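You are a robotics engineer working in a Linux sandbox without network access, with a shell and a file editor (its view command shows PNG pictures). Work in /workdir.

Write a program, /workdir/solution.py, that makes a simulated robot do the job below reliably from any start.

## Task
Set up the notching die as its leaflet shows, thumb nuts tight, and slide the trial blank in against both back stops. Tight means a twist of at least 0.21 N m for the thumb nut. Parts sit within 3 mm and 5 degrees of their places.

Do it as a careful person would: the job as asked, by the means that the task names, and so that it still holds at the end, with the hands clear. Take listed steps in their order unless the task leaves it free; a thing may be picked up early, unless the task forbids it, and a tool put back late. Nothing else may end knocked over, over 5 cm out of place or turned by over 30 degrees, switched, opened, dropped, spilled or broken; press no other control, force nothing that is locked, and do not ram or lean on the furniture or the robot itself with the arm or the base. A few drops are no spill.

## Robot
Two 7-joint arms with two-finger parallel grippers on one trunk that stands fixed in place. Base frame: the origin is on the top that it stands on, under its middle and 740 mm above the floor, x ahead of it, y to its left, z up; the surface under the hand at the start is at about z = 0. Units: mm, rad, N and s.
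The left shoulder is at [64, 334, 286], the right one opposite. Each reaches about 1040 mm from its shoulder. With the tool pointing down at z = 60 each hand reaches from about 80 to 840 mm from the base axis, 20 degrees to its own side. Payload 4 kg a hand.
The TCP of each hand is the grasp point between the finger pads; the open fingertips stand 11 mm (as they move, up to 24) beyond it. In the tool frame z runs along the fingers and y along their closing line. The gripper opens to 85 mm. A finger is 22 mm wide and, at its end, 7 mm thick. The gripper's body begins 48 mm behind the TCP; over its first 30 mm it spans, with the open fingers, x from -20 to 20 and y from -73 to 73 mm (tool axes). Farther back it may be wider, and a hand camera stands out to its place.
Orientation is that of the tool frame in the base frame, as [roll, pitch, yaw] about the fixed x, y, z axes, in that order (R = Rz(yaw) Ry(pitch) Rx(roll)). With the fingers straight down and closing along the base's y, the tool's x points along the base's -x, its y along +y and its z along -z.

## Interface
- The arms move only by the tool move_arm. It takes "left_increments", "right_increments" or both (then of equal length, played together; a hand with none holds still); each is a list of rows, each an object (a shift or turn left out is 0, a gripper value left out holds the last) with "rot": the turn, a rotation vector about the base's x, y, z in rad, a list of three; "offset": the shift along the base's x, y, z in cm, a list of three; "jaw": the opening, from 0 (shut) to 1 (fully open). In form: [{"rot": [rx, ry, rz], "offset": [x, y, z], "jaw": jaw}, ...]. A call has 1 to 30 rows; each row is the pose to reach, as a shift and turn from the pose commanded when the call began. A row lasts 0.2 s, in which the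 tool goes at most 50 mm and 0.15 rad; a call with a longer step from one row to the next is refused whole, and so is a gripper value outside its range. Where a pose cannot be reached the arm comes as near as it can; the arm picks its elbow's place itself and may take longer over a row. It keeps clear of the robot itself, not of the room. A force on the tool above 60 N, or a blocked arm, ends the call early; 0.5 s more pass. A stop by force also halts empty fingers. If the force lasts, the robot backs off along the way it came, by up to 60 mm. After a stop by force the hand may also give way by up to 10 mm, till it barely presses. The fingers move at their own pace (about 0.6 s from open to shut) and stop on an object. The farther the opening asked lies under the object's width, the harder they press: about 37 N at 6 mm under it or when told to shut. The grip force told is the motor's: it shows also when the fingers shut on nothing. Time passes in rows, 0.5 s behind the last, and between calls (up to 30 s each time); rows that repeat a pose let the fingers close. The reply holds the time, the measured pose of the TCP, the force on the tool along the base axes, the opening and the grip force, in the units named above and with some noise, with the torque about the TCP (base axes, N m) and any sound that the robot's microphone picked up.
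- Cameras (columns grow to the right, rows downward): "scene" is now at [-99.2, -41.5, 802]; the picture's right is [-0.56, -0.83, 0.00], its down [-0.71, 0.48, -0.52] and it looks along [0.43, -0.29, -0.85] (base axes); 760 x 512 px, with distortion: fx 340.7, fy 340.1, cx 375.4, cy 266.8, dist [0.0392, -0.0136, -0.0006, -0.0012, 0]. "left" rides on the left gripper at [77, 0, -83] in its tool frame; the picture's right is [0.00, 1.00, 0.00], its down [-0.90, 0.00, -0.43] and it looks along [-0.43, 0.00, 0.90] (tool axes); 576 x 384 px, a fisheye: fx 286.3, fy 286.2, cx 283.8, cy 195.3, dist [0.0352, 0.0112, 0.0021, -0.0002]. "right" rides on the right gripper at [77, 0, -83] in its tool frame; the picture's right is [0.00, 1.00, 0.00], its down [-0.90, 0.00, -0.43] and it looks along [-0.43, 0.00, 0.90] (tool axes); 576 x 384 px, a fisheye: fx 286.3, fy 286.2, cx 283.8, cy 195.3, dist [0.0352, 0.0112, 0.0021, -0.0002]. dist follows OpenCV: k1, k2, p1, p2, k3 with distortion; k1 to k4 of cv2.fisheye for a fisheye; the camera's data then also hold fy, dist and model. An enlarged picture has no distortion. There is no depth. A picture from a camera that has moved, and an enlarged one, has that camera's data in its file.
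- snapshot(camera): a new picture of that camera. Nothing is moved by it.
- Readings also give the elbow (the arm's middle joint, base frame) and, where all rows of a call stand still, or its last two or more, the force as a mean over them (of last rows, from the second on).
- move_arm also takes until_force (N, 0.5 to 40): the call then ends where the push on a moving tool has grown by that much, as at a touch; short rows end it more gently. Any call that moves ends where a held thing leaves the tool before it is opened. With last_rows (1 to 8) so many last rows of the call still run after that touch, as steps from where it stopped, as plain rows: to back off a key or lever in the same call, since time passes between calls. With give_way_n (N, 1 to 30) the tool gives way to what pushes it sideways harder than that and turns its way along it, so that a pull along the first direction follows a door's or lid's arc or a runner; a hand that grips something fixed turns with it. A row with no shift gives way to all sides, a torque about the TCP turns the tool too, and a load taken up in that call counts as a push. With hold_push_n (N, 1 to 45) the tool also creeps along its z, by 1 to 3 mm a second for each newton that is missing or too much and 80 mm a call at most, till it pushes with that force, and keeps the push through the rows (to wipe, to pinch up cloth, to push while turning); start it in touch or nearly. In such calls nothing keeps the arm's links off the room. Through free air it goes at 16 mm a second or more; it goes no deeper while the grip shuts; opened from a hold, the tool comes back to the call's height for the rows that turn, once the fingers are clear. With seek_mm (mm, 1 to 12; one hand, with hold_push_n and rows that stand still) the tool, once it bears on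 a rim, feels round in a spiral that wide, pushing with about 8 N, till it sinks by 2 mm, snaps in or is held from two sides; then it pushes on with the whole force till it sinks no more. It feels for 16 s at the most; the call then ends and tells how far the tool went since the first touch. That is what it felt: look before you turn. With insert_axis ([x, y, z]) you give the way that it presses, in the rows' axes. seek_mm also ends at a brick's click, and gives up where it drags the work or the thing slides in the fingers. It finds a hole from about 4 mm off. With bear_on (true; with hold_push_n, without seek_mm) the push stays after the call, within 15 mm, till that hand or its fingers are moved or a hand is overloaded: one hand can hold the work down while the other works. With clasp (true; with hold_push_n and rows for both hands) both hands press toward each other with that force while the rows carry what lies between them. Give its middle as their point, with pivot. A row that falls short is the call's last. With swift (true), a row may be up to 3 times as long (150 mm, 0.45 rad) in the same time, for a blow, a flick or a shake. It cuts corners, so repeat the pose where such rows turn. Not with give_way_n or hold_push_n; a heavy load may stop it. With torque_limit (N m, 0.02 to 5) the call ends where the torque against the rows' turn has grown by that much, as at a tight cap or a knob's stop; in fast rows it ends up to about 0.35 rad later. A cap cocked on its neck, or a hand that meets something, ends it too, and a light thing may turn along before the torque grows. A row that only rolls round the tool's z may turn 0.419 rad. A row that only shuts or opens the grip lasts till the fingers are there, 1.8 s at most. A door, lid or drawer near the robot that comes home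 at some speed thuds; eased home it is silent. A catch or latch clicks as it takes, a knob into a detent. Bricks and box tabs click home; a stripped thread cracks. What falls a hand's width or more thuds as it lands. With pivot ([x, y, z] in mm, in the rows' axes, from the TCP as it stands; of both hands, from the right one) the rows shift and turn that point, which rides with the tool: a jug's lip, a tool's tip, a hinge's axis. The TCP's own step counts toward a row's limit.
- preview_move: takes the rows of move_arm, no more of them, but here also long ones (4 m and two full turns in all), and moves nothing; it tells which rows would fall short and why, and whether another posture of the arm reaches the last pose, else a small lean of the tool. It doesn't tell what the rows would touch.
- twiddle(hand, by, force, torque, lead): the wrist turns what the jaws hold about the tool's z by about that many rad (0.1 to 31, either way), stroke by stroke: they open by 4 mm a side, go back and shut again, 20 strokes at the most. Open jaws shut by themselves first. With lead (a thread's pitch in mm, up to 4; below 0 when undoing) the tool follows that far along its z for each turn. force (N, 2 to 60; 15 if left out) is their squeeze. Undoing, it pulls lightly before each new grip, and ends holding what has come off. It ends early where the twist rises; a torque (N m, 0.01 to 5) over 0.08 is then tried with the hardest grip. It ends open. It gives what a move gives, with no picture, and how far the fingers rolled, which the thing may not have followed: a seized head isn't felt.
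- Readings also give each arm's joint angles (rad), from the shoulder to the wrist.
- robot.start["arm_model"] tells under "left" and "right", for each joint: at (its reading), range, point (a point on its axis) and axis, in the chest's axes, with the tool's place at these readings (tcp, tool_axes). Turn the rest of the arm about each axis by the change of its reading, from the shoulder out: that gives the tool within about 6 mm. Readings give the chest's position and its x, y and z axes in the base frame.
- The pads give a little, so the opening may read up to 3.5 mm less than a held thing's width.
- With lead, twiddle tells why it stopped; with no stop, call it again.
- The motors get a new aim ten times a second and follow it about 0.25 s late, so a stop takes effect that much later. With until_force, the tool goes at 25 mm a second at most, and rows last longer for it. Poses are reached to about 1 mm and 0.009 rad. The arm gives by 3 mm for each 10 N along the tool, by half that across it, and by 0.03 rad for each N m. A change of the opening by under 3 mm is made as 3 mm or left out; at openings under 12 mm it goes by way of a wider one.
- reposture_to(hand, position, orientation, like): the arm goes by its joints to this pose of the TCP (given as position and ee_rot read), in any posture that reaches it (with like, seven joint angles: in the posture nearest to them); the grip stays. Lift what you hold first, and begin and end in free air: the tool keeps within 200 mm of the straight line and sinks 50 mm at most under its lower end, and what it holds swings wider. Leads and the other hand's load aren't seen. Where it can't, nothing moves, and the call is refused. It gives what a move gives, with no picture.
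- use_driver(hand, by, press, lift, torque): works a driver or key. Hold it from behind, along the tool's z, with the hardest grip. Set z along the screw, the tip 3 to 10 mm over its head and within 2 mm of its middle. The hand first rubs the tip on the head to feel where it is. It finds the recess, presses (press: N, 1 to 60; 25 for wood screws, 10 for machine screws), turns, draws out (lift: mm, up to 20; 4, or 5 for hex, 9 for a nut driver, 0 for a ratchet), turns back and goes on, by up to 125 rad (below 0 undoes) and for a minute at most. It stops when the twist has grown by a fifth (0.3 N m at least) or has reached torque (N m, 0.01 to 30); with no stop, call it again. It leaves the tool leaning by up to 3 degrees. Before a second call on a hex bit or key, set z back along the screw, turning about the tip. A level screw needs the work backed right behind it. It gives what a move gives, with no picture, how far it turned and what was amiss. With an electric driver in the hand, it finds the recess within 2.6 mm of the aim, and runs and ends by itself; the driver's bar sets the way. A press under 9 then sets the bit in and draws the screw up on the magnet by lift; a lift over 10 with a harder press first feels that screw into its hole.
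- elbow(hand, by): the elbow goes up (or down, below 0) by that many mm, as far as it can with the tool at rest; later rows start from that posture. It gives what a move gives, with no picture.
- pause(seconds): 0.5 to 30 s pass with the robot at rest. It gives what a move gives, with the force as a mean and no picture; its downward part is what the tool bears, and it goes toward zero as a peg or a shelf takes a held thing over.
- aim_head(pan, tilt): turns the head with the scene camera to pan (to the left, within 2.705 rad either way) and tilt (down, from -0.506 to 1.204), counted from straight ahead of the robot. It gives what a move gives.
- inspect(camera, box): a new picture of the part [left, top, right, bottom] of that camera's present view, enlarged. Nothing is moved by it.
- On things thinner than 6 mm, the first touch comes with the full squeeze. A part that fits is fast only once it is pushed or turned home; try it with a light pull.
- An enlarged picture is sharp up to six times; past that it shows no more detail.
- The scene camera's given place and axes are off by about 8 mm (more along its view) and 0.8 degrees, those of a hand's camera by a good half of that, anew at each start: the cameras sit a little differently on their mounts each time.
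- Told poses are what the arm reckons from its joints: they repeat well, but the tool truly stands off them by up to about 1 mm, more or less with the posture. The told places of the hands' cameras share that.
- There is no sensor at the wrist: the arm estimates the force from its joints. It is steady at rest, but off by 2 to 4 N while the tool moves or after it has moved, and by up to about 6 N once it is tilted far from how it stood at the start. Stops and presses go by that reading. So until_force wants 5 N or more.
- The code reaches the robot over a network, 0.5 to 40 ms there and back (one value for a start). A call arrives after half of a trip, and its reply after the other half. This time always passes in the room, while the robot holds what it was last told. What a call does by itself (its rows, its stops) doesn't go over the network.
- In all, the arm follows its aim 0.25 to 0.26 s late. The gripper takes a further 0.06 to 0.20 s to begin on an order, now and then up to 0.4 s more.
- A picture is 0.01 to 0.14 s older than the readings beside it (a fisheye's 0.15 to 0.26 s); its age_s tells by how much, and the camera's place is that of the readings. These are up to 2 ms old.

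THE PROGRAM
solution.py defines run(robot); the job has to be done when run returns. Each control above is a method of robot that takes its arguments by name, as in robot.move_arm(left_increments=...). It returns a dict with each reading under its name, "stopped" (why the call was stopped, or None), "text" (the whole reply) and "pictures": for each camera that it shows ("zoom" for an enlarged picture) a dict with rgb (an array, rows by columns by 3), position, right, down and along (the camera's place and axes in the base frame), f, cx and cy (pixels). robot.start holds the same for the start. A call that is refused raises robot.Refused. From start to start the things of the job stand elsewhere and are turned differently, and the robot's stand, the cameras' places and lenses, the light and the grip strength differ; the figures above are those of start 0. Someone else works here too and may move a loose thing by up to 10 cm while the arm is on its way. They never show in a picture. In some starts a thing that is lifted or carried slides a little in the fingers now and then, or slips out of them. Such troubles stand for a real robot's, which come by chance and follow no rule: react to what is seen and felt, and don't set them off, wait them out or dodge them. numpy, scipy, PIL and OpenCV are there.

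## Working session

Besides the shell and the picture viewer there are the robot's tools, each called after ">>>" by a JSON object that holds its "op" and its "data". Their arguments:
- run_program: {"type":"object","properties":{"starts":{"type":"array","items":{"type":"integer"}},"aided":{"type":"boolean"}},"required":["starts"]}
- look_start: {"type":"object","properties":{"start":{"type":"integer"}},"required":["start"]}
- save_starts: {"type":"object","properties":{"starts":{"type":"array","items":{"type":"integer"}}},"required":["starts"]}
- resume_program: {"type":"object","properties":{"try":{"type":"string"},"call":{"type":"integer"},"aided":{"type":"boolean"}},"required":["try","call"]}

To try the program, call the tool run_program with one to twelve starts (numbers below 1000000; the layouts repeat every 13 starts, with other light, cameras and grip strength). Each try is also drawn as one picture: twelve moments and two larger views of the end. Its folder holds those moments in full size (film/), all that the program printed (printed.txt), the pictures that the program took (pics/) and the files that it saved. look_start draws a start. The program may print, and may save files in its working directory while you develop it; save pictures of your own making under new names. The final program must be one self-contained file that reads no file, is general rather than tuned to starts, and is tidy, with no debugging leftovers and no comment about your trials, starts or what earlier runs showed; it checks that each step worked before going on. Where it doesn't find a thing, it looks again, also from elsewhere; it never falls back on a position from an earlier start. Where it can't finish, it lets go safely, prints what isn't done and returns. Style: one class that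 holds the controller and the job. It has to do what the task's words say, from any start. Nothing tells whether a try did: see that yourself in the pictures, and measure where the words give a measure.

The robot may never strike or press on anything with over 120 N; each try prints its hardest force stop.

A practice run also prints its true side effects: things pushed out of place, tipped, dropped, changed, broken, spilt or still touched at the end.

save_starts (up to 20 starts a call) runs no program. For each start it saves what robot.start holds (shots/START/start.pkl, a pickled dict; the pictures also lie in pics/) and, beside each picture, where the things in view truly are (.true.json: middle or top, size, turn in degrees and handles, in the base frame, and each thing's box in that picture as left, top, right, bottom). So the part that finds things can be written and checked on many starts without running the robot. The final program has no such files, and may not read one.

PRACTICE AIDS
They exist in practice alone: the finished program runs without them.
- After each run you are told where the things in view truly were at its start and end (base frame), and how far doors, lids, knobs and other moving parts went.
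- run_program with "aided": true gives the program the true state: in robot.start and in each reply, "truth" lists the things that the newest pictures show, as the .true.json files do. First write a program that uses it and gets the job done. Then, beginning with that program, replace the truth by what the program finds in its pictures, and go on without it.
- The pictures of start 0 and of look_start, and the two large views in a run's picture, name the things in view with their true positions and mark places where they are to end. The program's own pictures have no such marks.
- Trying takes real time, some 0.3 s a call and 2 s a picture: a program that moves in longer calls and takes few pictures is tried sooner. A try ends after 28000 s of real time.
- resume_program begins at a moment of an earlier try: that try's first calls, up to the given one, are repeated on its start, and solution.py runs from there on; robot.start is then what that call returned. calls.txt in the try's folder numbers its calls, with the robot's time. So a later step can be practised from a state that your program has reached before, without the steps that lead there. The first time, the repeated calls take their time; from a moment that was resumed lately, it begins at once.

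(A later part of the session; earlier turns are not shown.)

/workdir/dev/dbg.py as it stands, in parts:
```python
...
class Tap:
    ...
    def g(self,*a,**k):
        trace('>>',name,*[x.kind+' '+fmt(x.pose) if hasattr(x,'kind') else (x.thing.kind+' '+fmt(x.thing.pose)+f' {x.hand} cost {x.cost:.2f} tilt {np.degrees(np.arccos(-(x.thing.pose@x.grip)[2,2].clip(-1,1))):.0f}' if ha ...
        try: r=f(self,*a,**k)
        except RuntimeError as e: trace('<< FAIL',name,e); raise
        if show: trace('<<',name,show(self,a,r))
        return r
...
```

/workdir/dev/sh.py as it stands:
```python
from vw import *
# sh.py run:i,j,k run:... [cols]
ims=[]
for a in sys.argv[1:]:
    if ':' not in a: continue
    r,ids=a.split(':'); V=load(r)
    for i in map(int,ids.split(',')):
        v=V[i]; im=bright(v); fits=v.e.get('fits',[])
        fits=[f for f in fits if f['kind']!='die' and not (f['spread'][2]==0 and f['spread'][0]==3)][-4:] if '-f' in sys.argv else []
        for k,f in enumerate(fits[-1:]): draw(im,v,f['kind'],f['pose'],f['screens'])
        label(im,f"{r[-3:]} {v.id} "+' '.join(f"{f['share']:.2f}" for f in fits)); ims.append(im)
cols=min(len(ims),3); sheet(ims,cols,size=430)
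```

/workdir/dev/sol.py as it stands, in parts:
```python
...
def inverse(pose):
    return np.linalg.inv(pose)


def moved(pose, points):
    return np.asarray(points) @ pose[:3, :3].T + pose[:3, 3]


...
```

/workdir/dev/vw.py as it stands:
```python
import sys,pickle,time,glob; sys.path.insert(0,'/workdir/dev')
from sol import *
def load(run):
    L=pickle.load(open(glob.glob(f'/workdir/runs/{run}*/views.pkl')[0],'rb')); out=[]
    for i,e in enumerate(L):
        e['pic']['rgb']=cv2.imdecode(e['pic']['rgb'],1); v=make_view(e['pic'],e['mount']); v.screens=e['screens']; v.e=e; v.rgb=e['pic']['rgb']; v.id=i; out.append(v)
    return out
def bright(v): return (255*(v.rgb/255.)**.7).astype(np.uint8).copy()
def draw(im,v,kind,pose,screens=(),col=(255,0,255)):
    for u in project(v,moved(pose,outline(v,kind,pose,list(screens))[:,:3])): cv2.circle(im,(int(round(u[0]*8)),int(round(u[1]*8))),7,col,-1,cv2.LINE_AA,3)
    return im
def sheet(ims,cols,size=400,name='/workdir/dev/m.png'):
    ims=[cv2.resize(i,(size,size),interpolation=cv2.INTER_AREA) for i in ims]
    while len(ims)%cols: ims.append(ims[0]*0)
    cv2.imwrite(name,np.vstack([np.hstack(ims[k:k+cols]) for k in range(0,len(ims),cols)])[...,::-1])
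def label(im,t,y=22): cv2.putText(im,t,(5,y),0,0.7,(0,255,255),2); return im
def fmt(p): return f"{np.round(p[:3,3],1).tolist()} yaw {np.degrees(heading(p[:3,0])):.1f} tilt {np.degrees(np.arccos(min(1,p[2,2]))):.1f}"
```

```bash
cd /workdir/dev && grep -n -E "^(>>|<<|STATE|REFUSED)" ../runs/023_start176/trace.txt | sed -n '/STATE state_stop/,$p' | grep -v -E ">> (find|check_seat|recover)|pick True" | cut -c1-170 | head -150
```

```text
225:STATE state_stop after call 148
227:<< find [([81.0, -822.0, 0.0], 0.99), ([238.0, -785.0, 7.0], 0.98)]
228:>> pick stop [80.5, -822.1, 0.0] yaw 0.0 tilt 0.0 right cost 0.34 tilt 0
243:>> put 
262:<< check_seat [67.0, 40.0, 50.5] yaw 120.0 tilt 0.2
264:<< find [([238.0, -785.0, 7.0], 0.98)]
265:>> pick stop [238.4, -785.4, 7.0] yaw -170.9 tilt 90.0 right cost 4.11 tilt 40
281:>> put 
283:<< FAIL put the stop slipped
292:<< find [([127.0, -767.0, 7.0], 0.93)]
293:>> pick stop [126.6, -767.3, 7.0] yaw -2.5 tilt 90.0 right cost 4.04 tilt 40
307:>> put 
348:<< FAIL put the stop does not go onto its seat
352:>> set_aside 
361:<< find [([302.0, -736.0, 2.0], 0.9)]
362:>> pick stop [302.3, -735.9, 1.7] yaw 59.9 tilt 0.3 right cost 0.74 tilt 0
367:<< pick False
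369:<< find [([309.0, -735.0, 2.0], 0.9)]
370:>> pick stop [308.5, -735.5, 1.9] yaw 59.9 tilt 0.3 right cost 0.71 tilt 0
375:<< pick False
377:<< find [([312.0, -728.0, -1.0], 0.64)]
378:>> pick stop [312.1, -728.5, -0.6] yaw 0.0 tilt 0.0 right cost 0.16 tilt 0
383:<< pick False
385:<< find [([301.0, -741.0, 6.0], 0.87)]
386:>> bring_out stop [300.8, -741.2, 6.1] yaw 62.7 tilt 90.0
387:>> pick stop [300.8, -741.2, 6.1] yaw 62.7 tilt 90.0 right cost 6.04 tilt 0
401:>> set_aside 
409:<< find [([353.0, -838.0, 7.0], 0.87)]
410:>> pick stop [352.6, -838.4, 7.4] yaw -150.4 tilt 90.0 right cost 3.89 tilt 40
426:>> put 
443:<< check_seat [66.5, -39.5, 51.5] yaw 90.0 tilt 0.2
444:STATE state_gauge after call 289
446:<< find [([438.0, -156.0, 0.0], 1.0), ([380.0, -967.0, 0.0], 0.98)]
447:>> pick gauge [438.0, -155.9, 0.0] yaw 171.3 tilt 0.0 right cost 0.36 tilt 0
463:>> put 
478:<< check_seat [0.2, -106.5, 63.1] yaw 179.9 tilt 0.1
480:<< find [([380.0, -967.0, 0.0], 0.98)]
481:>> pick gauge [380.3, -966.5, 0.0] yaw 112.6 tilt 0.0 right cost 0.88 tilt 15
486:<< pick False
488:<< find [([381.0, -971.0, -0.0], 0.99)]
489:>> pick gauge [381.1, -970.6, -0.1] yaw 112.6 tilt 0.0 right cost 0.74 tilt 15
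503:>> put 
513:<< FAIL put the gauge slipped
530:>> seek gauge 
531:<< seek []
580:<< find [([347.0, -288.0, 0.0], 0.7)]
581:>> pick gauge [347.2, -288.2, 0.0] yaw 21.1 tilt 0.0 right cost 6.33 tilt 15
587:<< pick False
589:<< find [([347.0, -290.0, -0.0], 0.7)]
590:>> pick gauge [347.4, -290.1, -0.1] yaw 19.8 tilt 0.0 right cost 6.18 tilt 15
604:>> put 
610:<< FAIL put the gauge is not seen in the fingers
613:>> set_aside 
621:<< find [([366.0, -944.0, -0.0], 0.7)]
622:>> pick gauge [366.0, -943.9, -0.3] yaw -179.5 tilt 0.6 right cost 0.33 tilt 1
636:>> put 
652:<< check_seat [0.2, 106.6, 63.4] yaw 0.0 tilt 0.2
653:STATE state_stripper after call 427
655:<< find [([534.0, -252.0, 0.0], 1.0), ([460.0, -621.0, 0.0], 0.97)]
656:>> pick stripper [534.3, -252.5, 0.0] yaw 21.1 tilt 0.0 right cost 1.31 tilt 0
670:>> put 
685:<< check_seat [0.5, 96.8, 71.2] yaw -0.6 tilt 0.0
687:<< find [([460.0, -621.0, 0.0], 0.97)]
688:>> bring_out stripper [459.5, -620.6, 0.0] yaw 104.0 tilt 0.0
689:>> drag stripper [459.5, -620.6, 0.0] yaw 104.0 tilt 0.0 
705:<< find [([491.0, -420.0, 0.0], 1.0)]
706:>> pick stripper [491.5, -420.1, 0.0] yaw 107.2 tilt 0.0 right cost 2.50 tilt 0
720:>> put 
738:<< check_seat [0.5, -96.8, 70.8] yaw -179.8 tilt 0.3
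739:STATE state_nut after call 481
741:<< find [([241.0, -718.0, 0.0], 0.99), ([445.0, -745.0, 0.0], 0.95)]
742:>> pick nut [445.0, -745.0, 0.0] yaw 0.0 tilt 0.0 right cost 0.10 tilt 0
747:<< pick False
749:<< find [([241.0, -718.0, 0.0], 0.99), ([442.0, -745.0, -0.0], 0.95)]
750:>> pick nut [441.7, -744.9, -0.0] yaw 0.0 tilt 0.0 right cost 0.02 tilt 0
764:>> put 
782:<< check_seat [-0.5, -106.3, 89.0] yaw 0.0 tilt 0.1
784:<< find [([241.0, -718.0, 0.0], 0.99)]
785:>> pick nut [241.0, -718.5, 0.0] yaw 0.0 tilt 0.0 right cost 0.10 tilt 0
799:>> put 
814:<< check_seat [-0.3, 106.4, 88.8] yaw 60.0 tilt 0.1
815:>> tighten nut [332.1, -636.6, 89.0] yaw 0.3 tilt 0.1
829:<< tighten [1.1, -106.2, 81.7] yaw -0.3 tilt 0.0
830:>> tighten nut [331.1, -423.9, 88.8] yaw 60.3 tilt 0.1
845:<< tighten [2.1, 107.7, 81.7] yaw -0.3 tilt 0.0
846:STATE state_blank after call 549
847:>> see_blank
849:<< find [([250.0, -242.0, 40.0], 0.9)]
859:<< FAIL see_blank the blank is not where it was
862:>> see_blank
921:>> seek blank 
922:<< seek ['[161.9, -279.9, 0.2] yaw 26.9 tilt 1.1']
923:<< find [([162.0, -280.0, 0.0], 1.0)]
932:<< see_blank [162.5, -278.5, 1.1] yaw 27.5 tilt 1.1
933:>> plan_pinch blank [162.5, -278.5, 1.1] yaw 27.5 tilt 1.1
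934:<< plan_pinch None
939:>> plan_haul blank [162.5, -278.5, 1.1] yaw 27.5 tilt 1.1
940:<< plan_haul ('right', [-198.0, 96.0, 0.0], 11)
941:>> drag blank [162.5, -278.5, 1.1] yaw 27.5 tilt 1.1 
956:>> see_blank
958:<< find [([-37.0, -185.0, 1.0], 1.0)]
969:<< see_blank [43.7, -177.7, 0.9] yaw 46.8 tilt 0.0
970:>> plan_pinch blank [43.7, -177.7, 0.9] yaw 46.8 tilt 0.0
971:<< plan_pinch None
972:>> plan_haul blank [43.7, -177.7, 0.9] yaw 46.8 tilt 0.0
973:<< plan_haul ('right', [-80.0, 8.0, 0.0], 4)
974:>> drag blank [43.7, -177.7, 0.9] yaw 46.8 tilt 0.0 
989:>> see_blank
996:<< find [([30.0, -177.0, 0.0], 1.0)]
1005:<< see_blank [30.2, -177.5, 1.0] yaw 47.1 tilt 0.0
1006:>> plan_pinch blank [30.2, -177.5, 1.0] yaw 47.1 tilt 0.0
1007:<< plan_pinch None
1008:>> plan_haul blank [30.2, -177.5, 1.0] yaw 47.1 tilt 0.0
1009:<< plan_haul ('right', [-66.0, 1.0, 0.0], 3)
1010:>> drag blank [30.2, -177.5, 1.0] yaw 47.1 tilt 0.0 
1025:>> see_blank
1035:<< find [([18.0, -177.0, 0.0], 1.0)]
1046:<< see_blank [17.6, -177.2, 1.1] yaw 47.1 tilt 0.0
1047:>> plan_pinch blank [17.6, -177.2, 1.1] yaw 47.1 tilt 0.0
1048:<< plan_pinch None
1049:>> plan_haul blank [17.6, -177.2, 1.1] yaw 47.1 tilt 0.0
1050:<< plan_haul ('right', [-54.0, 1.0, 0.0], 3)
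1051:>> drag blank [17.6, -177.2, 1.1] yaw 47.1 tilt 0.0 
1066:>> see_blank
1076:<< find [([5.0, -177.0, 0.0], 1.0)]
1087:<< see_blank [4.9, -177.6, 0.9] yaw 47.1 tilt 0.0
1088:>> plan_pinch blank [4.9, -177.6, 0.9] yaw 47.1 tilt 0.0
1089:<< plan_pinch None
1090:>> plan_haul blank [4.9, -177.6, 0.9] yaw 47.1 tilt 0.0
1091:<< plan_haul ('right', [-41.0, 2.0, 0.0], 2)
1092:>> drag blank [4.9, -177.6, 0.9] yaw 47.1 tilt 0.0 
1106:>> see_blank
1118:<< find [([1.0, -177.0, 0.0], 1.0)]
1130:<< see_blank [1.3, -177.4, 0.9] yaw 47.2 tilt 0.0
1131:>> plan_pinch blank [1.3, -177.4, 0.9] yaw 47.2 tilt 0.0
1132:<< plan_pinch None
1133:>> plan_haul blank [1.3, -177.4, 0.9] yaw 47.2 tilt 0.0
1134:<< plan_haul ('right', [-37.0, 1.0, 0.0], 2)
1135:>> drag blank [1.3, -177.4, 0.9] yaw 47.2 tilt 0.0 
1150:>> see_blank
1170:<< find [([-1.0, -177.0, 0.0], 1.0)]
1181:<< see_blank [-0.8, -177.5, 0.9] yaw 47.2 tilt 0.0
1182:>> plan_pinch blank [-0.8, -177.5, 0.9] yaw 47.2 tilt 0.0
1183:<< plan_pinch None
1184:>> plan_haul blank [-0.8, -177.5, 0.9] yaw 47.2 tilt 0.0
1185:<< plan_haul ('right', [-35.0, 2.0, 0.0], 2)
1186:>> drag blank [-0.8, -177.5, 0.9] yaw 47.2 tilt 0.0 
1200:>> see_blank
1210:<< find [([-5.0, -176.0, 0.0], 0.99)]
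1221:<< see_blank [-4.4, -177.1, 1.2] yaw 47.3 tilt 0.0
```

```bash
cd /workdir/dev && sed -n '1221,$p' ../runs/023_start176/trace.txt | grep -n -E "^(>>|<<|STATE|REFUSED)" | grep -v -E ">> (find|check_seat|recover|see_blank|plan_pinch|plan_haul|measure_grip|see_held)|pick True|<< find" | cut -c1-170 | head -70;  sed -n '941,956p;974,989p' ../runs/023_start176/trace.txt | sed -e 's/ q=\[[^]]*\]//' | grep -v "inspect$" | cut -c1-220
```

```text
1:<< see_blank [-4.4, -177.1, 1.2] yaw 47.3 tilt 0.0
3:<< plan_pinch None
5:<< plan_haul ('right', [-32.0, 1.0, 0.0], 2)
6:>> drag blank [-4.4, -177.1, 1.2] yaw 47.3 tilt 0.0 
32:<< see_blank [-5.2, -177.1, 1.8] yaw 47.1 tilt 0.0
34:<< plan_pinch None
36:<< plan_haul ('right', [-31.0, 1.0, 0.0], 2)
37:>> drag blank [-5.2, -177.1, 1.8] yaw 47.1 tilt 0.0 
62:<< see_blank [-6.1, -177.0, 1.8] yaw 47.0 tilt 0.0
64:<< plan_pinch ('right', 'tip [-35.0, 68.0, 1.0] dir 15 roll 1', 4.61)
65:>> pinch blank [-6.1, -177.0, 1.8] yaw 47.0 tilt 0.0 
79:>> feed 
94:<< measure_grip (np.True_, 'tip [-36.0, 68.0, 0.0] dir 15 roll 1')
95:<< see_held_blank ('[188.2, -530.4, 131.8] yaw 0.7 tilt 3.0', 'tip [-36.0, 68.0, 0.0] dir 15 roll 1')
102:<< measure_grip (np.True_, 'tip [-35.0, 68.0, 0.0] dir 15 roll 1')
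106:<< FAIL feed the blank does not go in under the strippers
110:>> feed 
127:<< measure_grip (np.True_, 'tip [-35.0, 67.0, 0.0] dir 18 roll 1')
128:<< see_held_blank ('[184.5, -532.4, 132.0] yaw -2.6 tilt 3.1', 'tip [-35.0, 67.0, 0.0] dir 18 roll 1')
135:<< measure_grip (np.True_, 'tip [-35.0, 68.0, 0.0] dir 17 roll 1')
139:<< FAIL feed the blank does not go in under the strippers
143:>> hand_over
144:>> plan_handing right left
145:<< plan_handing ('tip [-34.0, 0.0, 0.0] dir 0 roll -1', 6.57)
162:<< measure_grip (np.True_, 'tip [-36.0, 67.0, 0.0] dir 20 roll 1')
163:<< see_held_blank ('[300.5, -242.0, 170.9] yaw 87.5 tilt 0.2', 'tip [-36.0, 67.0, 0.0] dir 20 roll 1')
174:>> hand_over
175:>> plan_handing left right
176:<< plan_handing ('tip [-34.0, 14.0, 0.0] dir 15 roll -1', 3.65)
187:<< measure_grip (np.True_, 'tip [-35.0, -1.0, 0.0] dir -0 roll -1')
188:<< see_held_blank ('[300.1, -241.6, 260.1] yaw -105.2 tilt 0.1', 'tip [-35.0, -1.0, 0.0] dir -0 roll -1')
197:>> feed 
215:<< measure_grip (np.True_, 'tip [-35.0, 14.0, 0.0] dir 15 roll -1')
216:<< see_held_blank ('[188.6, -530.9, 130.9] yaw 0.2 tilt 3.1', 'tip [-35.0, 14.0, 0.0] dir 15 roll -1')
223:<< measure_grip (np.True_, 'tip [-35.0, 14.0, 0.0] dir 15 roll -1')
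227:<< FAIL feed the blank does not go in under the strippers
231:>> feed 
248:<< measure_grip (np.True_, 'tip [-35.0, 14.0, 0.0] dir 17 roll -1')
249:<< see_held_blank ('[187.4, -531.7, 131.9] yaw -1.6 tilt 3.2', 'tip [-35.0, 14.0, 0.0] dir 17 roll -1')
256:<< measure_grip (np.True_, 'tip [-35.0, 14.0, 0.0] dir 17 roll -1')
273:>> blank_in_die 
274:<< blank_in_die [-32.9, -0.2, 64.3] yaw 0.1 tilt 0.0
275:>> push_blank 
287:>> blank_in_die 
288:<< blank_in_die [0.2, -0.0, 64.0] yaw 0.3 tilt 0.0
289:<< push_blank True
>> drag blank [162.5, -278.5, 1.1] yaw 27.5 tilt 1.1 
#612 t=1563.0 reposture_to r n=0 p=[185.7, -165.3, 201.8] F=[-0.7, 0.1, 2.1] o=85.3   
#613 t=1567.7 reposture_to r n=0 p=[234.1, -240.4, 87.3] F=[-1.2, 0.1, 1.4] o=85.3   
#614 t=1569.1 move_arm r n=2 p=[233.3, -240.9, 88.1] F=[-0.3, 1.3, 1.4] o=0.0   
  view 146 right eye [ 235. -245.  193.]
#616 t=1571.6 move_arm r n=5 p=[183.4, -267.1, 25.3] F=[1.5, 3.2, 9.7] o=0.0   
#617 t=1572.6 move_arm r n=7 p=[183.4, -267.3, 25.4] F=[0.7, 1.8, 4.1] o=0.0 stopped in row 2 (right hand): the force on the tool changed by as much as was asked; the commanded pose now lies on the row's line, as far alo
#618 t=1577.3 move_arm r n=21 p=[163.8, -183.2, 24.8] F=[5.3, -6.1, 28.0] o=0.0   
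#619 t=1582.0 move_arm r n=21 p=[52.1, -155.9, 25.1] F=[7.3, 5.0, 24.9] o=0.0   
#620 t=1585.1 move_arm r n=13 p=[-16.0, -173.9, 25.1] F=[8.5, 0.8, 26.1] o=0.0   
#621 t=1586.5 move_arm r n=4 p=[-17.6, -171.8, 31.8] F=[1.1, 0.9, -0.8] o=0.0   
#622 t=1588.4 move_arm r n=7 p=[34.0, -148.0, 88.0] F=[-0.3, -0.7, -2.4] o=0.0   
  view 147 right eye [  36. -153.  193.]
>> see_blank
>> drag blank [43.7, -177.7, 0.9] yaw 46.8 tilt 0.0 
#632 t=1612.7 reposture_to r n=0 p=[25.7, -152.0, 192.4] F=[-0.3, 0.7, 1.8] o=85.0   
#633 t=1617.0 reposture_to r n=0 p=[79.7, -138.3, 171.0] F=[-0.9, -1.2, 0.6] o=85.0   
#634 t=1618.4 reposture_to r n=0 p=[80.3, -138.3, 110.9] F=[-1.2, -1.0, 0.5] o=85.0   
#635 t=1619.3 move_arm r n=2 p=[79.3, -137.6, 110.8] F=[-0.9, -1.7, 0.8] o=0.0   
  view 150 right eye [  57. -166.  209.]
#637 t=1621.4 move_arm r n=5 p=[56.6, -163.8, 31.3] F=[-0.1, -0.2, 3.5] o=0.0   
#638 t=1622.7 move_arm r n=7 p=[56.7, -162.7, 27.0] F=[-0.3, -0.4, 3.7] o=0.0 stopped in row 4 (right hand): the force on the tool changed by as much as was asked; the commanded pose now lies on the row's line, as far al
#639 t=1627.4 move_arm r n=21 p=[0.1, -154.9, 26.6] F=[9.8, -1.2, 29.2] o=0.0   
#640 t=1629.3 move_arm r n=7 p=[-23.6, -155.3, 26.7] F=[6.9, 0.0, 26.6] o=0.0   
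#641 t=1630.6 move_arm r n=4 p=[-25.7, -154.9, 33.4] F=[-0.5, -1.6, 1.1] o=0.0   
#642 t=1632.5 move_arm r n=7 p=[-1.4, -130.5, 111.2] F=[-0.4, -2.4, -0.9] o=0.0   
  view 151 right eye [ -24. -159.  209.]
>> see_blank
```

View /workdir/runs/023_start176/film.png

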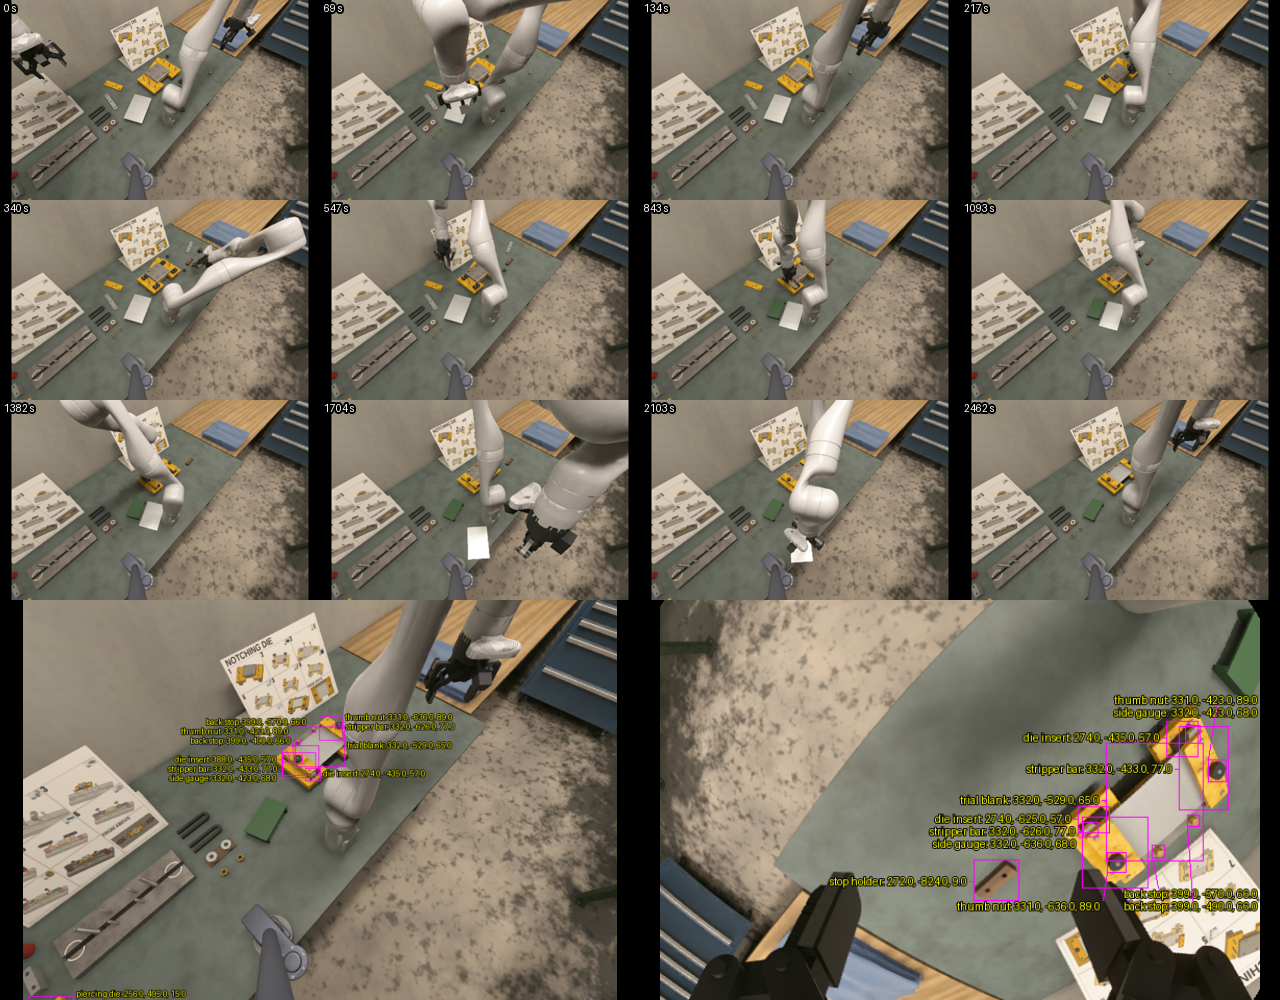

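```bash
cd /workdir/dev && sed -n '503,516p;574,612p' ../runs/023_start176/trace.txt | sed -e 's/ q=\[[^]]*\]//' | grep -v "inspect$" | cut -c1-170; echo; sed -n '1313,1328p;1348,1360p;1436,1448p;1468,1484p' ../runs/023_start176/trace.txt | sed -e 's/ q=\[[^]]*\]//' | grep -v "inspect$" | cut -c1-170
```

```text
>> put 
#325 t=607.1 reposture_to r n=0 p=[334.0, -423.4, 176.7] F=[1.9, -0.4, -3.2] o=25.9   
#326 t=608.0 move_arm r n=2 p=[334.8, -422.6, 176.1] F=[1.7, -0.5, -3.1] o=25.9   
#327 t=609.1 move_arm r n=3 p=[333.3, -422.8, 165.6] F=[-0.3, 0.6, -0.5] o=25.9   
  view 77 right eye [ 425. -419.  217.]
#329 t=610.6 move_arm r n=4 p=[335.2, -423.2, 135.1] F=[-0.1, -0.1, 0.1] o=25.9   
  view 78 right eye [ 429. -421.  184.]
#331 t=612.6 move_arm r n=18 p=[336.3, -423.5, 126.9] F=[0.3, -0.2, 1.7] o=0.0 stopped in row 7 (right hand): the force on the tool changed by as much as was asked; the c
<< FAIL put the gauge slipped
>> recover
#332 pause
#333 t=617.0 move_arm r n=8 p=[335.3, -423.2, 186.7] F=[0.1, 0.0, -0.6] o=0.0   
#377 t=753.7 reposture_to r n=0 p=[410.5, -529.7, 195.7] F=[0.4, -0.1, 1.0] o=85.0   
#378 t=759.4 reposture_to r n=0 p=[375.2, -594.1, 194.9] F=[1.1, 1.9, 0.5] o=85.0   
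#379 t=765.1 reposture_to r n=0 p=[330.9, -664.8, 206.2] F=[0.6, 0.8, 0.7] o=85.0   
#380 t=766.0 move_arm r n=2 p=[331.7, -665.7, 207.1] F=[-0.2, 0.9, 0.5] o=85.0   
  view 90 right eye [ 328. -645.  310.]
<< find [([347.0, -288.0, 0.0], 0.7)]
>> pick gauge [347.2, -288.2, 0.0] yaw 21.1 tilt 0.0 right cost 6.33 tilt 15
#382 t=774.6 reposture_to r n=0 p=[425.7, -461.5, 160.3] F=[-0.2, -2.3, -0.4] o=85.0   
#383 t=779.0 reposture_to r n=0 p=[395.7, -269.2, 129.6] F=[1.0, -1.3, 0.2] o=85.0   
#384 t=779.9 move_arm r n=2 p=[396.4, -268.3, 129.4] F=[0.7, -1.3, 0.1] o=44.3   
  view 91 right eye [ 481. -233.  181.]
<< pick False
>> find gauge 
<< find [([347.0, -290.0, -0.0], 0.7)]
>> pick gauge [347.4, -290.1, -0.1] yaw 19.8 tilt 0.0 right cost 6.18 tilt 15
#386 t=784.0 reposture_to r n=0 p=[396.3, -271.9, 129.1] F=[1.3, -0.2, -0.8] o=44.3   
#387 t=784.9 move_arm r n=2 p=[396.4, -271.8, 129.3] F=[1.6, -0.2, 0.4] o=44.3   
  view 92 right eye [ 482. -238.  181.]
#389 t=787.2 move_arm r n=4 p=[380.2, -277.2, 66.6] F=[0.6, 1.0, 0.7] o=44.3   
  view 93 right eye [ 465. -243.  118.]
#391 t=788.0 move_arm r n=1 p=[375.2, -279.7, 47.1] F=[-0.7, 0.8, 2.0] o=44.3   
#392 t=790.1 move_arm r n=8 p=[374.4, -280.2, 27.5] F=[-0.1, -1.1, 0.9] o=44.3   
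#393 t=791.8 move_arm r n=1 p=[374.6, -280.2, 27.6] F=[0.5, -1.2, 1.2] o=25.9   
#394 t=793.2 move_arm r n=5 p=[375.0, -279.5, 46.9] F=[0.2, -0.3, -4.0] o=25.9   
#395 t=794.7 move_arm r n=4 p=[395.7, -272.1, 129.7] F=[0.4, -0.5, -1.2] o=25.9   
<< pick True
>> put 
#396 t=796.5 reposture_to r n=0 p=[360.6, -423.8, 176.6] F=[1.0, 1.7, -0.3] o=25.9   
#397 t=797.4 move_arm r n=2 p=[360.9, -423.4, 176.8] F=[1.1, 1.7, -0.4] o=25.9   
#398 t=798.5 move_arm r n=3 p=[361.5, -423.5, 166.6] F=[1.4, 0.4, 0.0] o=25.9   
  view 94 right eye [ 453. -419.  218.]
<< FAIL put the gauge is not seen in the fingers
>> recover
#400 pause

>> measure_grip 
<< measure_grip (np.True_, 'tip [-36.0, 68.0, 0.0] dir 15 roll 1')
<< see_held_blank ('[188.2, -530.4, 131.8] yaw 0.7 tilt 3.0', 'tip [-36.0, 68.0, 0.0] dir 15 roll 1')
#854 t=2162.7 reposture_to r n=0 p=[126.9, -470.1, 134.3] F=[0.1, 0.1, 0.0] o=0.7   
#855 t=2163.6 move_arm r n=2 p=[127.8, -469.2, 135.1] F=[-0.3, -0.4, 0.3] o=0.7   
#856 t=2165.9 move_arm r n=9 p=[127.1, -469.5, 75.3] F=[1.4, 1.2, -0.1] o=0.7   
  view 194 left eye [ 241. -419.  398.]
>> measure_grip 
<< measure_grip (np.True_, 'tip [-35.0, 68.0, 0.0] dir 15 roll 1')
#858 t=2167.3 move_arm r n=2 p=[127.3, -468.9, 74.3] F=[0.8, 1.1, -0.6] o=0.7   
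#859 t=2169.4 move_arm r n=21 p=[151.8, -466.9, 75.3] F=[-0.7, 4.1, 0.0] o=0.7 stopped in row 8 (right hand): the force on the tool changed by as much as was asked; the c
#860 t=2172.3 move_arm r n=12 p=[127.9, -470.8, 133.9] F=[-0.5, 1.7, -0.8] o=0.7   
<< FAIL feed the blank does not go in under the strippers
>> recover
#861 pause
<< see_held_blank ('[184.5, -532.4, 132.0] yaw -2.6 tilt 3.1', 'tip [-35.0, 67.0, 0.0] dir 18 roll 1')
#876 t=2205.4 reposture_to r n=0 p=[127.9, -470.6, 134.8] F=[2.1, 1.3, -0.8] o=0.7   
#877 t=2206.4 move_arm r n=2 p=[128.4, -471.3, 134.5] F=[2.0, 0.9, -0.9] o=0.7   
#878 t=2208.5 move_arm r n=8 p=[128.0, -470.2, 75.0] F=[-0.7, 2.0, 0.1] o=0.7   
  view 196 left eye [ 243. -419.  398.]
>> measure_grip 
<< measure_grip (np.True_, 'tip [-35.0, 68.0, 0.0] dir 17 roll 1')
#880 t=2209.8 move_arm r n=2 p=[127.9, -470.4, 74.8] F=[0.0, 1.8, 0.6] o=0.7   
#881 t=2211.9 move_arm r n=21 p=[152.7, -467.9, 74.4] F=[-0.2, 4.9, 0.1] o=0.7 stopped in row 8 (right hand): the force on the tool changed by as much as was asked; the c
#882 t=2214.8 move_arm r n=12 p=[129.7, -471.9, 135.6] F=[0.0, 0.3, -2.5] o=0.7   
<< FAIL feed the blank does not go in under the strippers
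>> recover
<< see_held_blank ('[188.6, -530.9, 130.9] yaw 0.2 tilt 3.1', 'tip [-35.0, 14.0, 0.0] dir 15 roll -1')
#937 t=2351.1 reposture_to r n=0 p=[127.9, -524.7, 134.3] F=[2.4, 1.4, 1.4] o=0.7   
#938 t=2352.0 move_arm r n=2 p=[127.9, -525.0, 135.0] F=[1.9, 1.3, 1.7] o=0.7   
#939 t=2354.3 move_arm r n=9 p=[128.9, -523.8, 75.2] F=[-0.2, -0.7, 2.7] o=0.7   
  view 200 left eye [ 242. -420.  398.]
>> measure_grip 
<< measure_grip (np.True_, 'tip [-35.0, 14.0, 0.0] dir 15 roll -1')
#941 t=2355.6 move_arm r n=2 p=[127.9, -524.4, 74.6] F=[0.1, -0.6, 2.7] o=0.7   
#942 t=2357.7 move_arm r n=21 p=[150.4, -521.9, 74.5] F=[0.7, 3.4, 2.1] o=0.7 stopped in row 8 (right hand): the force on the tool changed by as much as was asked; the co
#943 t=2360.4 move_arm r n=11 p=[128.1, -525.9, 134.9] F=[1.0, -0.3, 0.2] o=0.7   
<< FAIL feed the blank does not go in under the strippers
>> recover
<< measure_grip (np.True_, 'tip [-35.0, 14.0, 0.0] dir 17 roll -1')
<< see_held_blank ('[187.4, -531.7, 131.9] yaw -1.6 tilt 3.2', 'tip [-35.0, 14.0, 0.0] dir 17 roll -1')
#959 t=2393.3 reposture_to r n=0 p=[128.3, -524.9, 134.8] F=[1.3, 3.3, 2.1] o=0.7   
#960 t=2394.2 move_arm r n=2 p=[128.1, -524.9, 134.8] F=[1.3, 3.4, 2.0] o=0.7   
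#961 t=2396.3 move_arm r n=8 p=[128.6, -525.5, 74.5] F=[1.4, 1.5, 3.4] o=0.7   
  view 202 left eye [ 243. -420.  398.]
>> measure_grip 
<< measure_grip (np.True_, 'tip [-35.0, 14.0, 0.0] dir 17 roll -1')
#963 t=2397.6 move_arm r n=2 p=[128.6, -524.8, 74.8] F=[2.0, 0.5, 2.0] o=0.7   
#964 t=2402.4 move_arm r n=21 p=[219.1, -523.5, 72.6] F=[-0.4, 2.3, 1.0] o=0.7   
#965 t=2404.4 move_arm r n=7 p=[241.2, -524.2, 72.7] F=[0.5, 3.4, 1.6] o=0.7   
#966 t=2405.5 move_arm r n=1 p=[241.2, -524.2, 72.7] F=[0.5, 3.5, 1.1] o=25.9   
#967 t=2407.8 move_arm r n=9 p=[191.1, -539.4, 72.4] F=[2.3, 2.7, 0.6] o=25.9   
#968 t=2409.3 move_arm r n=5 p=[190.8, -539.2, 132.6] F=[0.4, 0.3, 3.2] o=25.9   
#969 t=2412.8 reposture_to l n=0 p=[634.1, 119.1, 376.1] F=[-1.7, 1.9, -1.6] o=85.3   
#970 t=2416.1 reposture_to l n=0 p=[418.7, 592.1, 424.7] F=[1.4, 4.0, -1.7] o=85.3   
```

```bash
cd /workdir/dev && python3 sh.py 023_start176:77,78,79,91,92,93,94,194,202 -f
```

```text
(no output)
```

View /workdir/dev/m.png

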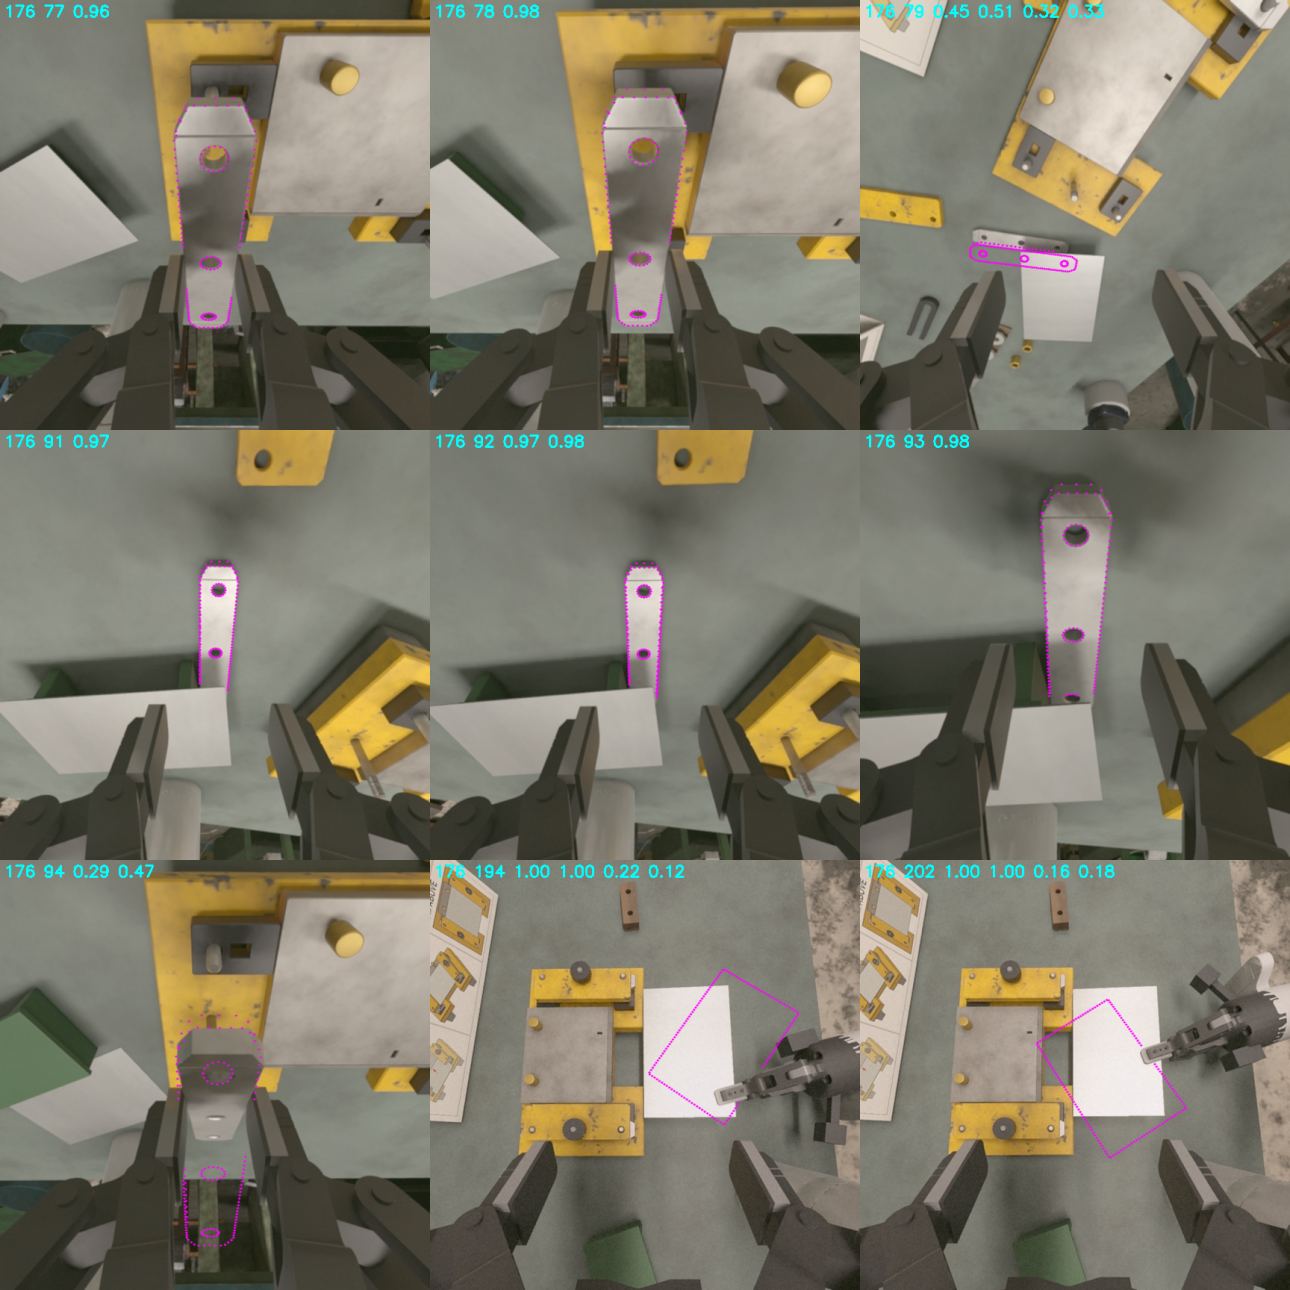

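```bash
cd /workdir/dev && cat p2_vis.py | sed -n 1,161p | grep -n "def align" ; sed -n '/^def outline/,$p' p2_vis.py; cat > t43.py <<'E'
from vw import *
import sys
for run in sys.argv[1:]:
  V=load(run)
  for v in V:
    fits=v.e.get('fits',[])
    b=[f for f in fits if f['kind']=='blank' and f['spread'][0]==8]
    if not b: continue
    f=max(b,key=lambda f:f['share']); die=v.e['die']; dd=[g for g in fits if g['kind']=='die'][0]
    P=inverse(die)@f['pose']; S=inverse(die)@b[0]['start']
    if abs(P[0,3]+145)>15 or abs(P[1,3])>15: continue
    c=lambda P: moved(P,[(60,92.5,0),(60,-92.5,0)]).round(1).tolist()
    print(run,v.id,v.e['camera'],'eye',(inverse(die)@v.eye)[:3,3].round(),'die',fmt(inverse(die)@dd['pose']),round(dd['share'],2),'\n     exp',c(S),'fit',c(P))
E
python3 t43.py 023_start176 023_start172 023_start175 023_start178 023_start179
```

```text
113:def align(views, kind, pose, spread, screens=(), frame=None):
def outline(view, kind, pose, screens):
    """The points, with their directions, on those edges of a thing that a picture can show."""
    form, eye = SHAPES[kind], moved(inverse(pose), view.eye[:3, 3])
    edges = [form.edges]
    for x, y, radius, low, high in form.barrels:
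        towards = eye[:2] - (x, y)
        spread = np.arccos(radius / max(np.linalg.norm(towards), radius))
        for angle in (heading(towards) + spread, heading(towards) - spread):
            side = x + radius * np.cos(angle), y + radius * np.sin(angle)
            edges.append(line((*side, low), (*side, high), 1.5))
    edges = np.vstack(edges)
    edges = edges[~hidden(edges[:, :3], eye, form.bodies, -0.8)]
    points = moved(pose, edges[:, :3])
    pixels = project(view, points)
    inside = ((pixels > 4) & (pixels < np.array(view.image.shape[1::-1]) - 5)).all(1)
    return edges[inside & ~hidden(points, view.eye[:3, 3], view.screens + screens, 1.5)]


def cross_sections(view, edges, poses, reach):
    """How clear an edge the picture shows across each edge point, every half pixel within reach.

    Also gives how far each point goes across its edge from the first pose to each of the others.
    """
    pixels = project(view, moved(poses[0], edges[:, :3]))
    along = project(view, moved(poses[0], edges[:, :3] + 0.1 * edges[:, 3:])) - pixels
    along /= np.linalg.norm(along, axis=1, keepdims=True) + 1e-9
    across = along[:, ::-1] * (-1, 1)
    slopes = [((project(view, moved(pose, edges[:, :3])) - pixels) * across).sum(1) for pose in poses[1:]]
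    track = pixels[:, None] + np.arange(-reach - 1, reach + 1.1, 0.5)[:, None] * across[:, None]
    strips = [sample(view.image, track + step * along[:, None]) for step in (-2, 0, 2)]
    strip = sum(strips) / 3
    rise = np.linalg.norm(strip[:, 4:] - strip[:, :-4], axis=2)
    askew = np.linalg.norm(strips[2] - strips[0], axis=2)[:, 2:-2] / 2
    rise = np.maximum(rise - 0.5 * askew, 0)
    return rise / (rise + 0.04 + 3 * view.grain), np.transpose(slopes)


def align(views, kind, pose, spread, screens=(), frame=None):
    """Fits a thing's edges to pictures; returns its pose and the share of its edges that match.

    spread tells how far the first pose may be off, along and about the axes of frame, which by
    default are the base axes in the thing's middle. The search narrows round by round.
    """
    frame = shift(*moved(pose, SHAPES[kind].middle)) if frame is None else frame
    basis = np.diag(spread)[np.flatnonzero(spread)]
    random = np.random.default_rng(0)

    def posed(amounts):
        return frame @ nudge(amounts @ basis) @ inverse(frame) @ pose

    def measure(amounts, scale):
        poses = [posed(amounts + step) for step in np.eye(len(basis) + 1, len(basis), -1) / 100]
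        seen = [(view, outline(view, kind, poses[0], list(screens))) for view in views]
        seen = [(view, edges) for view, edges in seen if len(edges) >= 12]
        if not seen:
            return None, None
        pixels_per_mm = max(view.f / apart(view.eye, frame)[0] for view, _ in seen)
        far = np.linalg.norm(np.multiply(spread, np.repeat([1, SHAPES[kind].size.max() / 2], 3)))
        reach = int(min(2 * scale * far * pixels_per_mm, 120)) + 3
        strength, slopes = zip(*(cross_sections(view, edges, poses, reach) for view, edges in seen))
        return np.vstack(strength), 200 * np.vstack(slopes)

    amounts, share = np.zeros(len(basis)), 0.0
    for scale in (1, 0.45, 0.2, 0.08, 0, 0, 0):
        strength, slopes = measure(amounts, scale)
        if strength is None:
            return pose, 0.0
        rows, middle = np.arange(len(strength)), strength.shape[1] // 2
        if scale:
            width = 1 + 2 * int(0.12 * scale * np.median(np.linalg.norm(slopes, axis=1)))
            strength = ndimage.uniform_filter1d(ndimage.maximum_filter1d(strength, width), width)
            steps = scale * random.normal(size=(3000, len(basis)))
            steps[0] = 0
            columns = np.clip(np.rint(middle + steps @ slopes.T).astype(int), 0, 2 * middle)
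            score = strength[rows, columns].mean(1) - 0.004 * ((amounts + steps) ** 2).sum(1)
            amounts = amounts + steps[score.argmax()]
            continue
        peak = 1 + (strength * np.exp(-np.linspace(-1, 1, 2 * middle + 1) ** 2 / 2))[:, 1:-1].argmax(1)
        before, best, after = (strength[rows, peak + k] for k in (-1, 0, 1))
        bow = np.minimum(before - 2 * best + after, -1e-6)
        misses = peak - middle + np.clip((before - after) / (2 * bow), -1, 1)
        weights = np.where(best > 0.3, best, 0) / (1 + (misses / 2) ** 2)
        normal = slopes.T * weights @ slopes + 20 * np.eye(len(basis))
        amounts = amounts + np.linalg.solve(normal, slopes.T @ (weights * misses) - 20 * amounts)
        share = np.mean((best > 0.35) & (abs(misses) < 3))
    return posed(amounts), share
023_start176 193 left eye [-90. 111. 398.] die [-0.4, -0.8, -1.3] yaw 0.1 tilt 0.2 0.96 
     exp [[-85.3, 92.3, 127.9], [-85.1, -92.7, 129.6]] fit [[-84.6, 93.7, 129.0], [-83.1, -91.3, 130.4]]
023_start176 194 left eye [-91. 112. 398.] die [-1.1, -0.3, -1.9] yaw 0.0 tilt 0.2 0.97 
     exp [[-85.0, 92.5, 68.7], [-85.0, -92.5, 70.4]] fit [[-85.7, 92.1, 70.0], [-85.4, -92.8, 71.8]]
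023_start176 195 left eye [-88. 111. 398.] die [-0.8, -0.1, -1.5] yaw 0.0 tilt 0.2 0.99 
     exp [[-84.4, 92.3, 127.9], [-84.1, -92.7, 129.2]] fit [[-82.9, 88.0, 129.6], [-92.3, -96.7, 131.3]]
023_start176 196 left eye [-89. 111. 398.] die [-1.2, 0.0, -1.8] yaw -0.0 tilt 0.2 0.97 
     exp [[-84.7, 92.2, 68.7], [-86.2, -92.8, 70.9]] fit [[-85.3, 91.7, 69.9], [-86.1, -93.2, 72.2]]
023_start176 199 left eye [-90. 110. 398.] die [-1.2, 0.1, -1.8] yaw 0.1 tilt 0.2 0.99 
     exp [[-84.9, 92.5, 127.6], [-84.6, -92.5, 127.9]] fit [[-83.2, 92.5, 129.2], [-83.7, -92.5, 129.5]]
023_start176 200 left eye [-90. 110. 398.] die [-1.2, -0.1, -1.7] yaw 0.0 tilt 0.2 0.98 
     exp [[-83.9, 92.9, 69.3], [-84.4, -92.1, 68.6]] fit [[-84.4, 92.8, 71.0], [-84.2, -92.2, 70.3]]
023_start176 201 left eye [-89. 111. 398.] die [-1.0, -0.1, -1.9] yaw -0.0 tilt 0.2 0.99 
     exp [[-85.1, 93.4, 128.5], [-84.0, -91.6, 128.6]] fit [[-81.6, 89.8, 130.1], [-87.9, -95.1, 130.6]]
023_start176 202 left eye [-89. 111. 398.] die [-1.1, 0.1, -1.8] yaw 0.0 tilt 0.2 0.99 
     exp [[-84.4, 91.9, 68.3], [-84.8, -93.1, 67.7]] fit [[-85.1, 91.4, 69.8], [-85.2, -93.6, 69.2]]
023_start172 98 left eye [-89. 112. 398.] die [-1.9, -0.6, -3.2] yaw 0.1 tilt 0.0 0.98 
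     exp [[-84.1, 91.5, 127.6], [-84.9, -93.5, 127.6]] fit [[-83.3, 89.7, 127.9], [-84.8, -95.3, 126.8]]
023_start172 99 left eye [-89. 112. 398.] die [-1.8, -0.6, -3.5] yaw 0.0 tilt 0.0 1.0 
     exp [[-84.2, 92.2, 68.2], [-85.2, -92.8, 68.6]] fit [[-84.2, 92.2, 68.9], [-85.2, -92.8, 68.5]]
023_start175 86 right eye [-157.   39.  409.] die [0.6, 0.6, -0.3] yaw -0.1 tilt 0.0 0.99 
     exp [[-84.5, 93.5, 128.2], [-84.4, -91.5, 129.1]] fit [[-84.6, 93.5, 129.2], [-83.4, -91.5, 129.9]]
023_start175 87 right eye [-157.   39.  409.] die [1.1, 0.6, -0.5] yaw -0.1 tilt 0.1 0.99 
     exp [[-84.4, 92.4, 67.3], [-84.8, -92.6, 68.9]] fit [[-85.2, 92.6, 68.5], [-85.7, -92.4, 69.9]]
023_start178 105 right eye [-87.  83. 407.] die [-1.0, -0.3, -0.9] yaw 0.0 tilt 0.3 0.98 
     exp [[-84.1, 92.5, 129.1], [-84.0, -92.5, 129.3]] fit [[-76.9, 92.1, 130.1], [-80.5, -92.8, 129.9]]
023_start178 106 right eye [-87.  83. 407.] die [-1.1, -0.4, -0.6] yaw 0.0 tilt 0.3 0.98 
     exp [[-84.7, 93.0, 68.1], [-84.5, -92.0, 69.2]] fit [[-84.5, 92.8, 70.0], [-84.8, -92.2, 70.9]]
023_start179 99 right eye [-160.   38.  408.] die [-0.4, -0.9, 0.6] yaw 0.1 tilt 0.2 0.97 
     exp [[-84.6, 91.5, 128.7], [-85.5, -93.5, 130.4]] fit [[-85.4, 92.5, 128.4], [-84.4, -92.5, 129.4]]
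023_start179 100 right eye [-160.   38.  408.] die [0.0, -1.0, 0.6] yaw 0.1 tilt 0.2 0.99 
     exp [[-84.9, 92.5, 67.3], [-85.6, -92.5, 68.9]] fit [[-85.1, 92.9, 67.4], [-85.8, -92.1, 68.7]]
```

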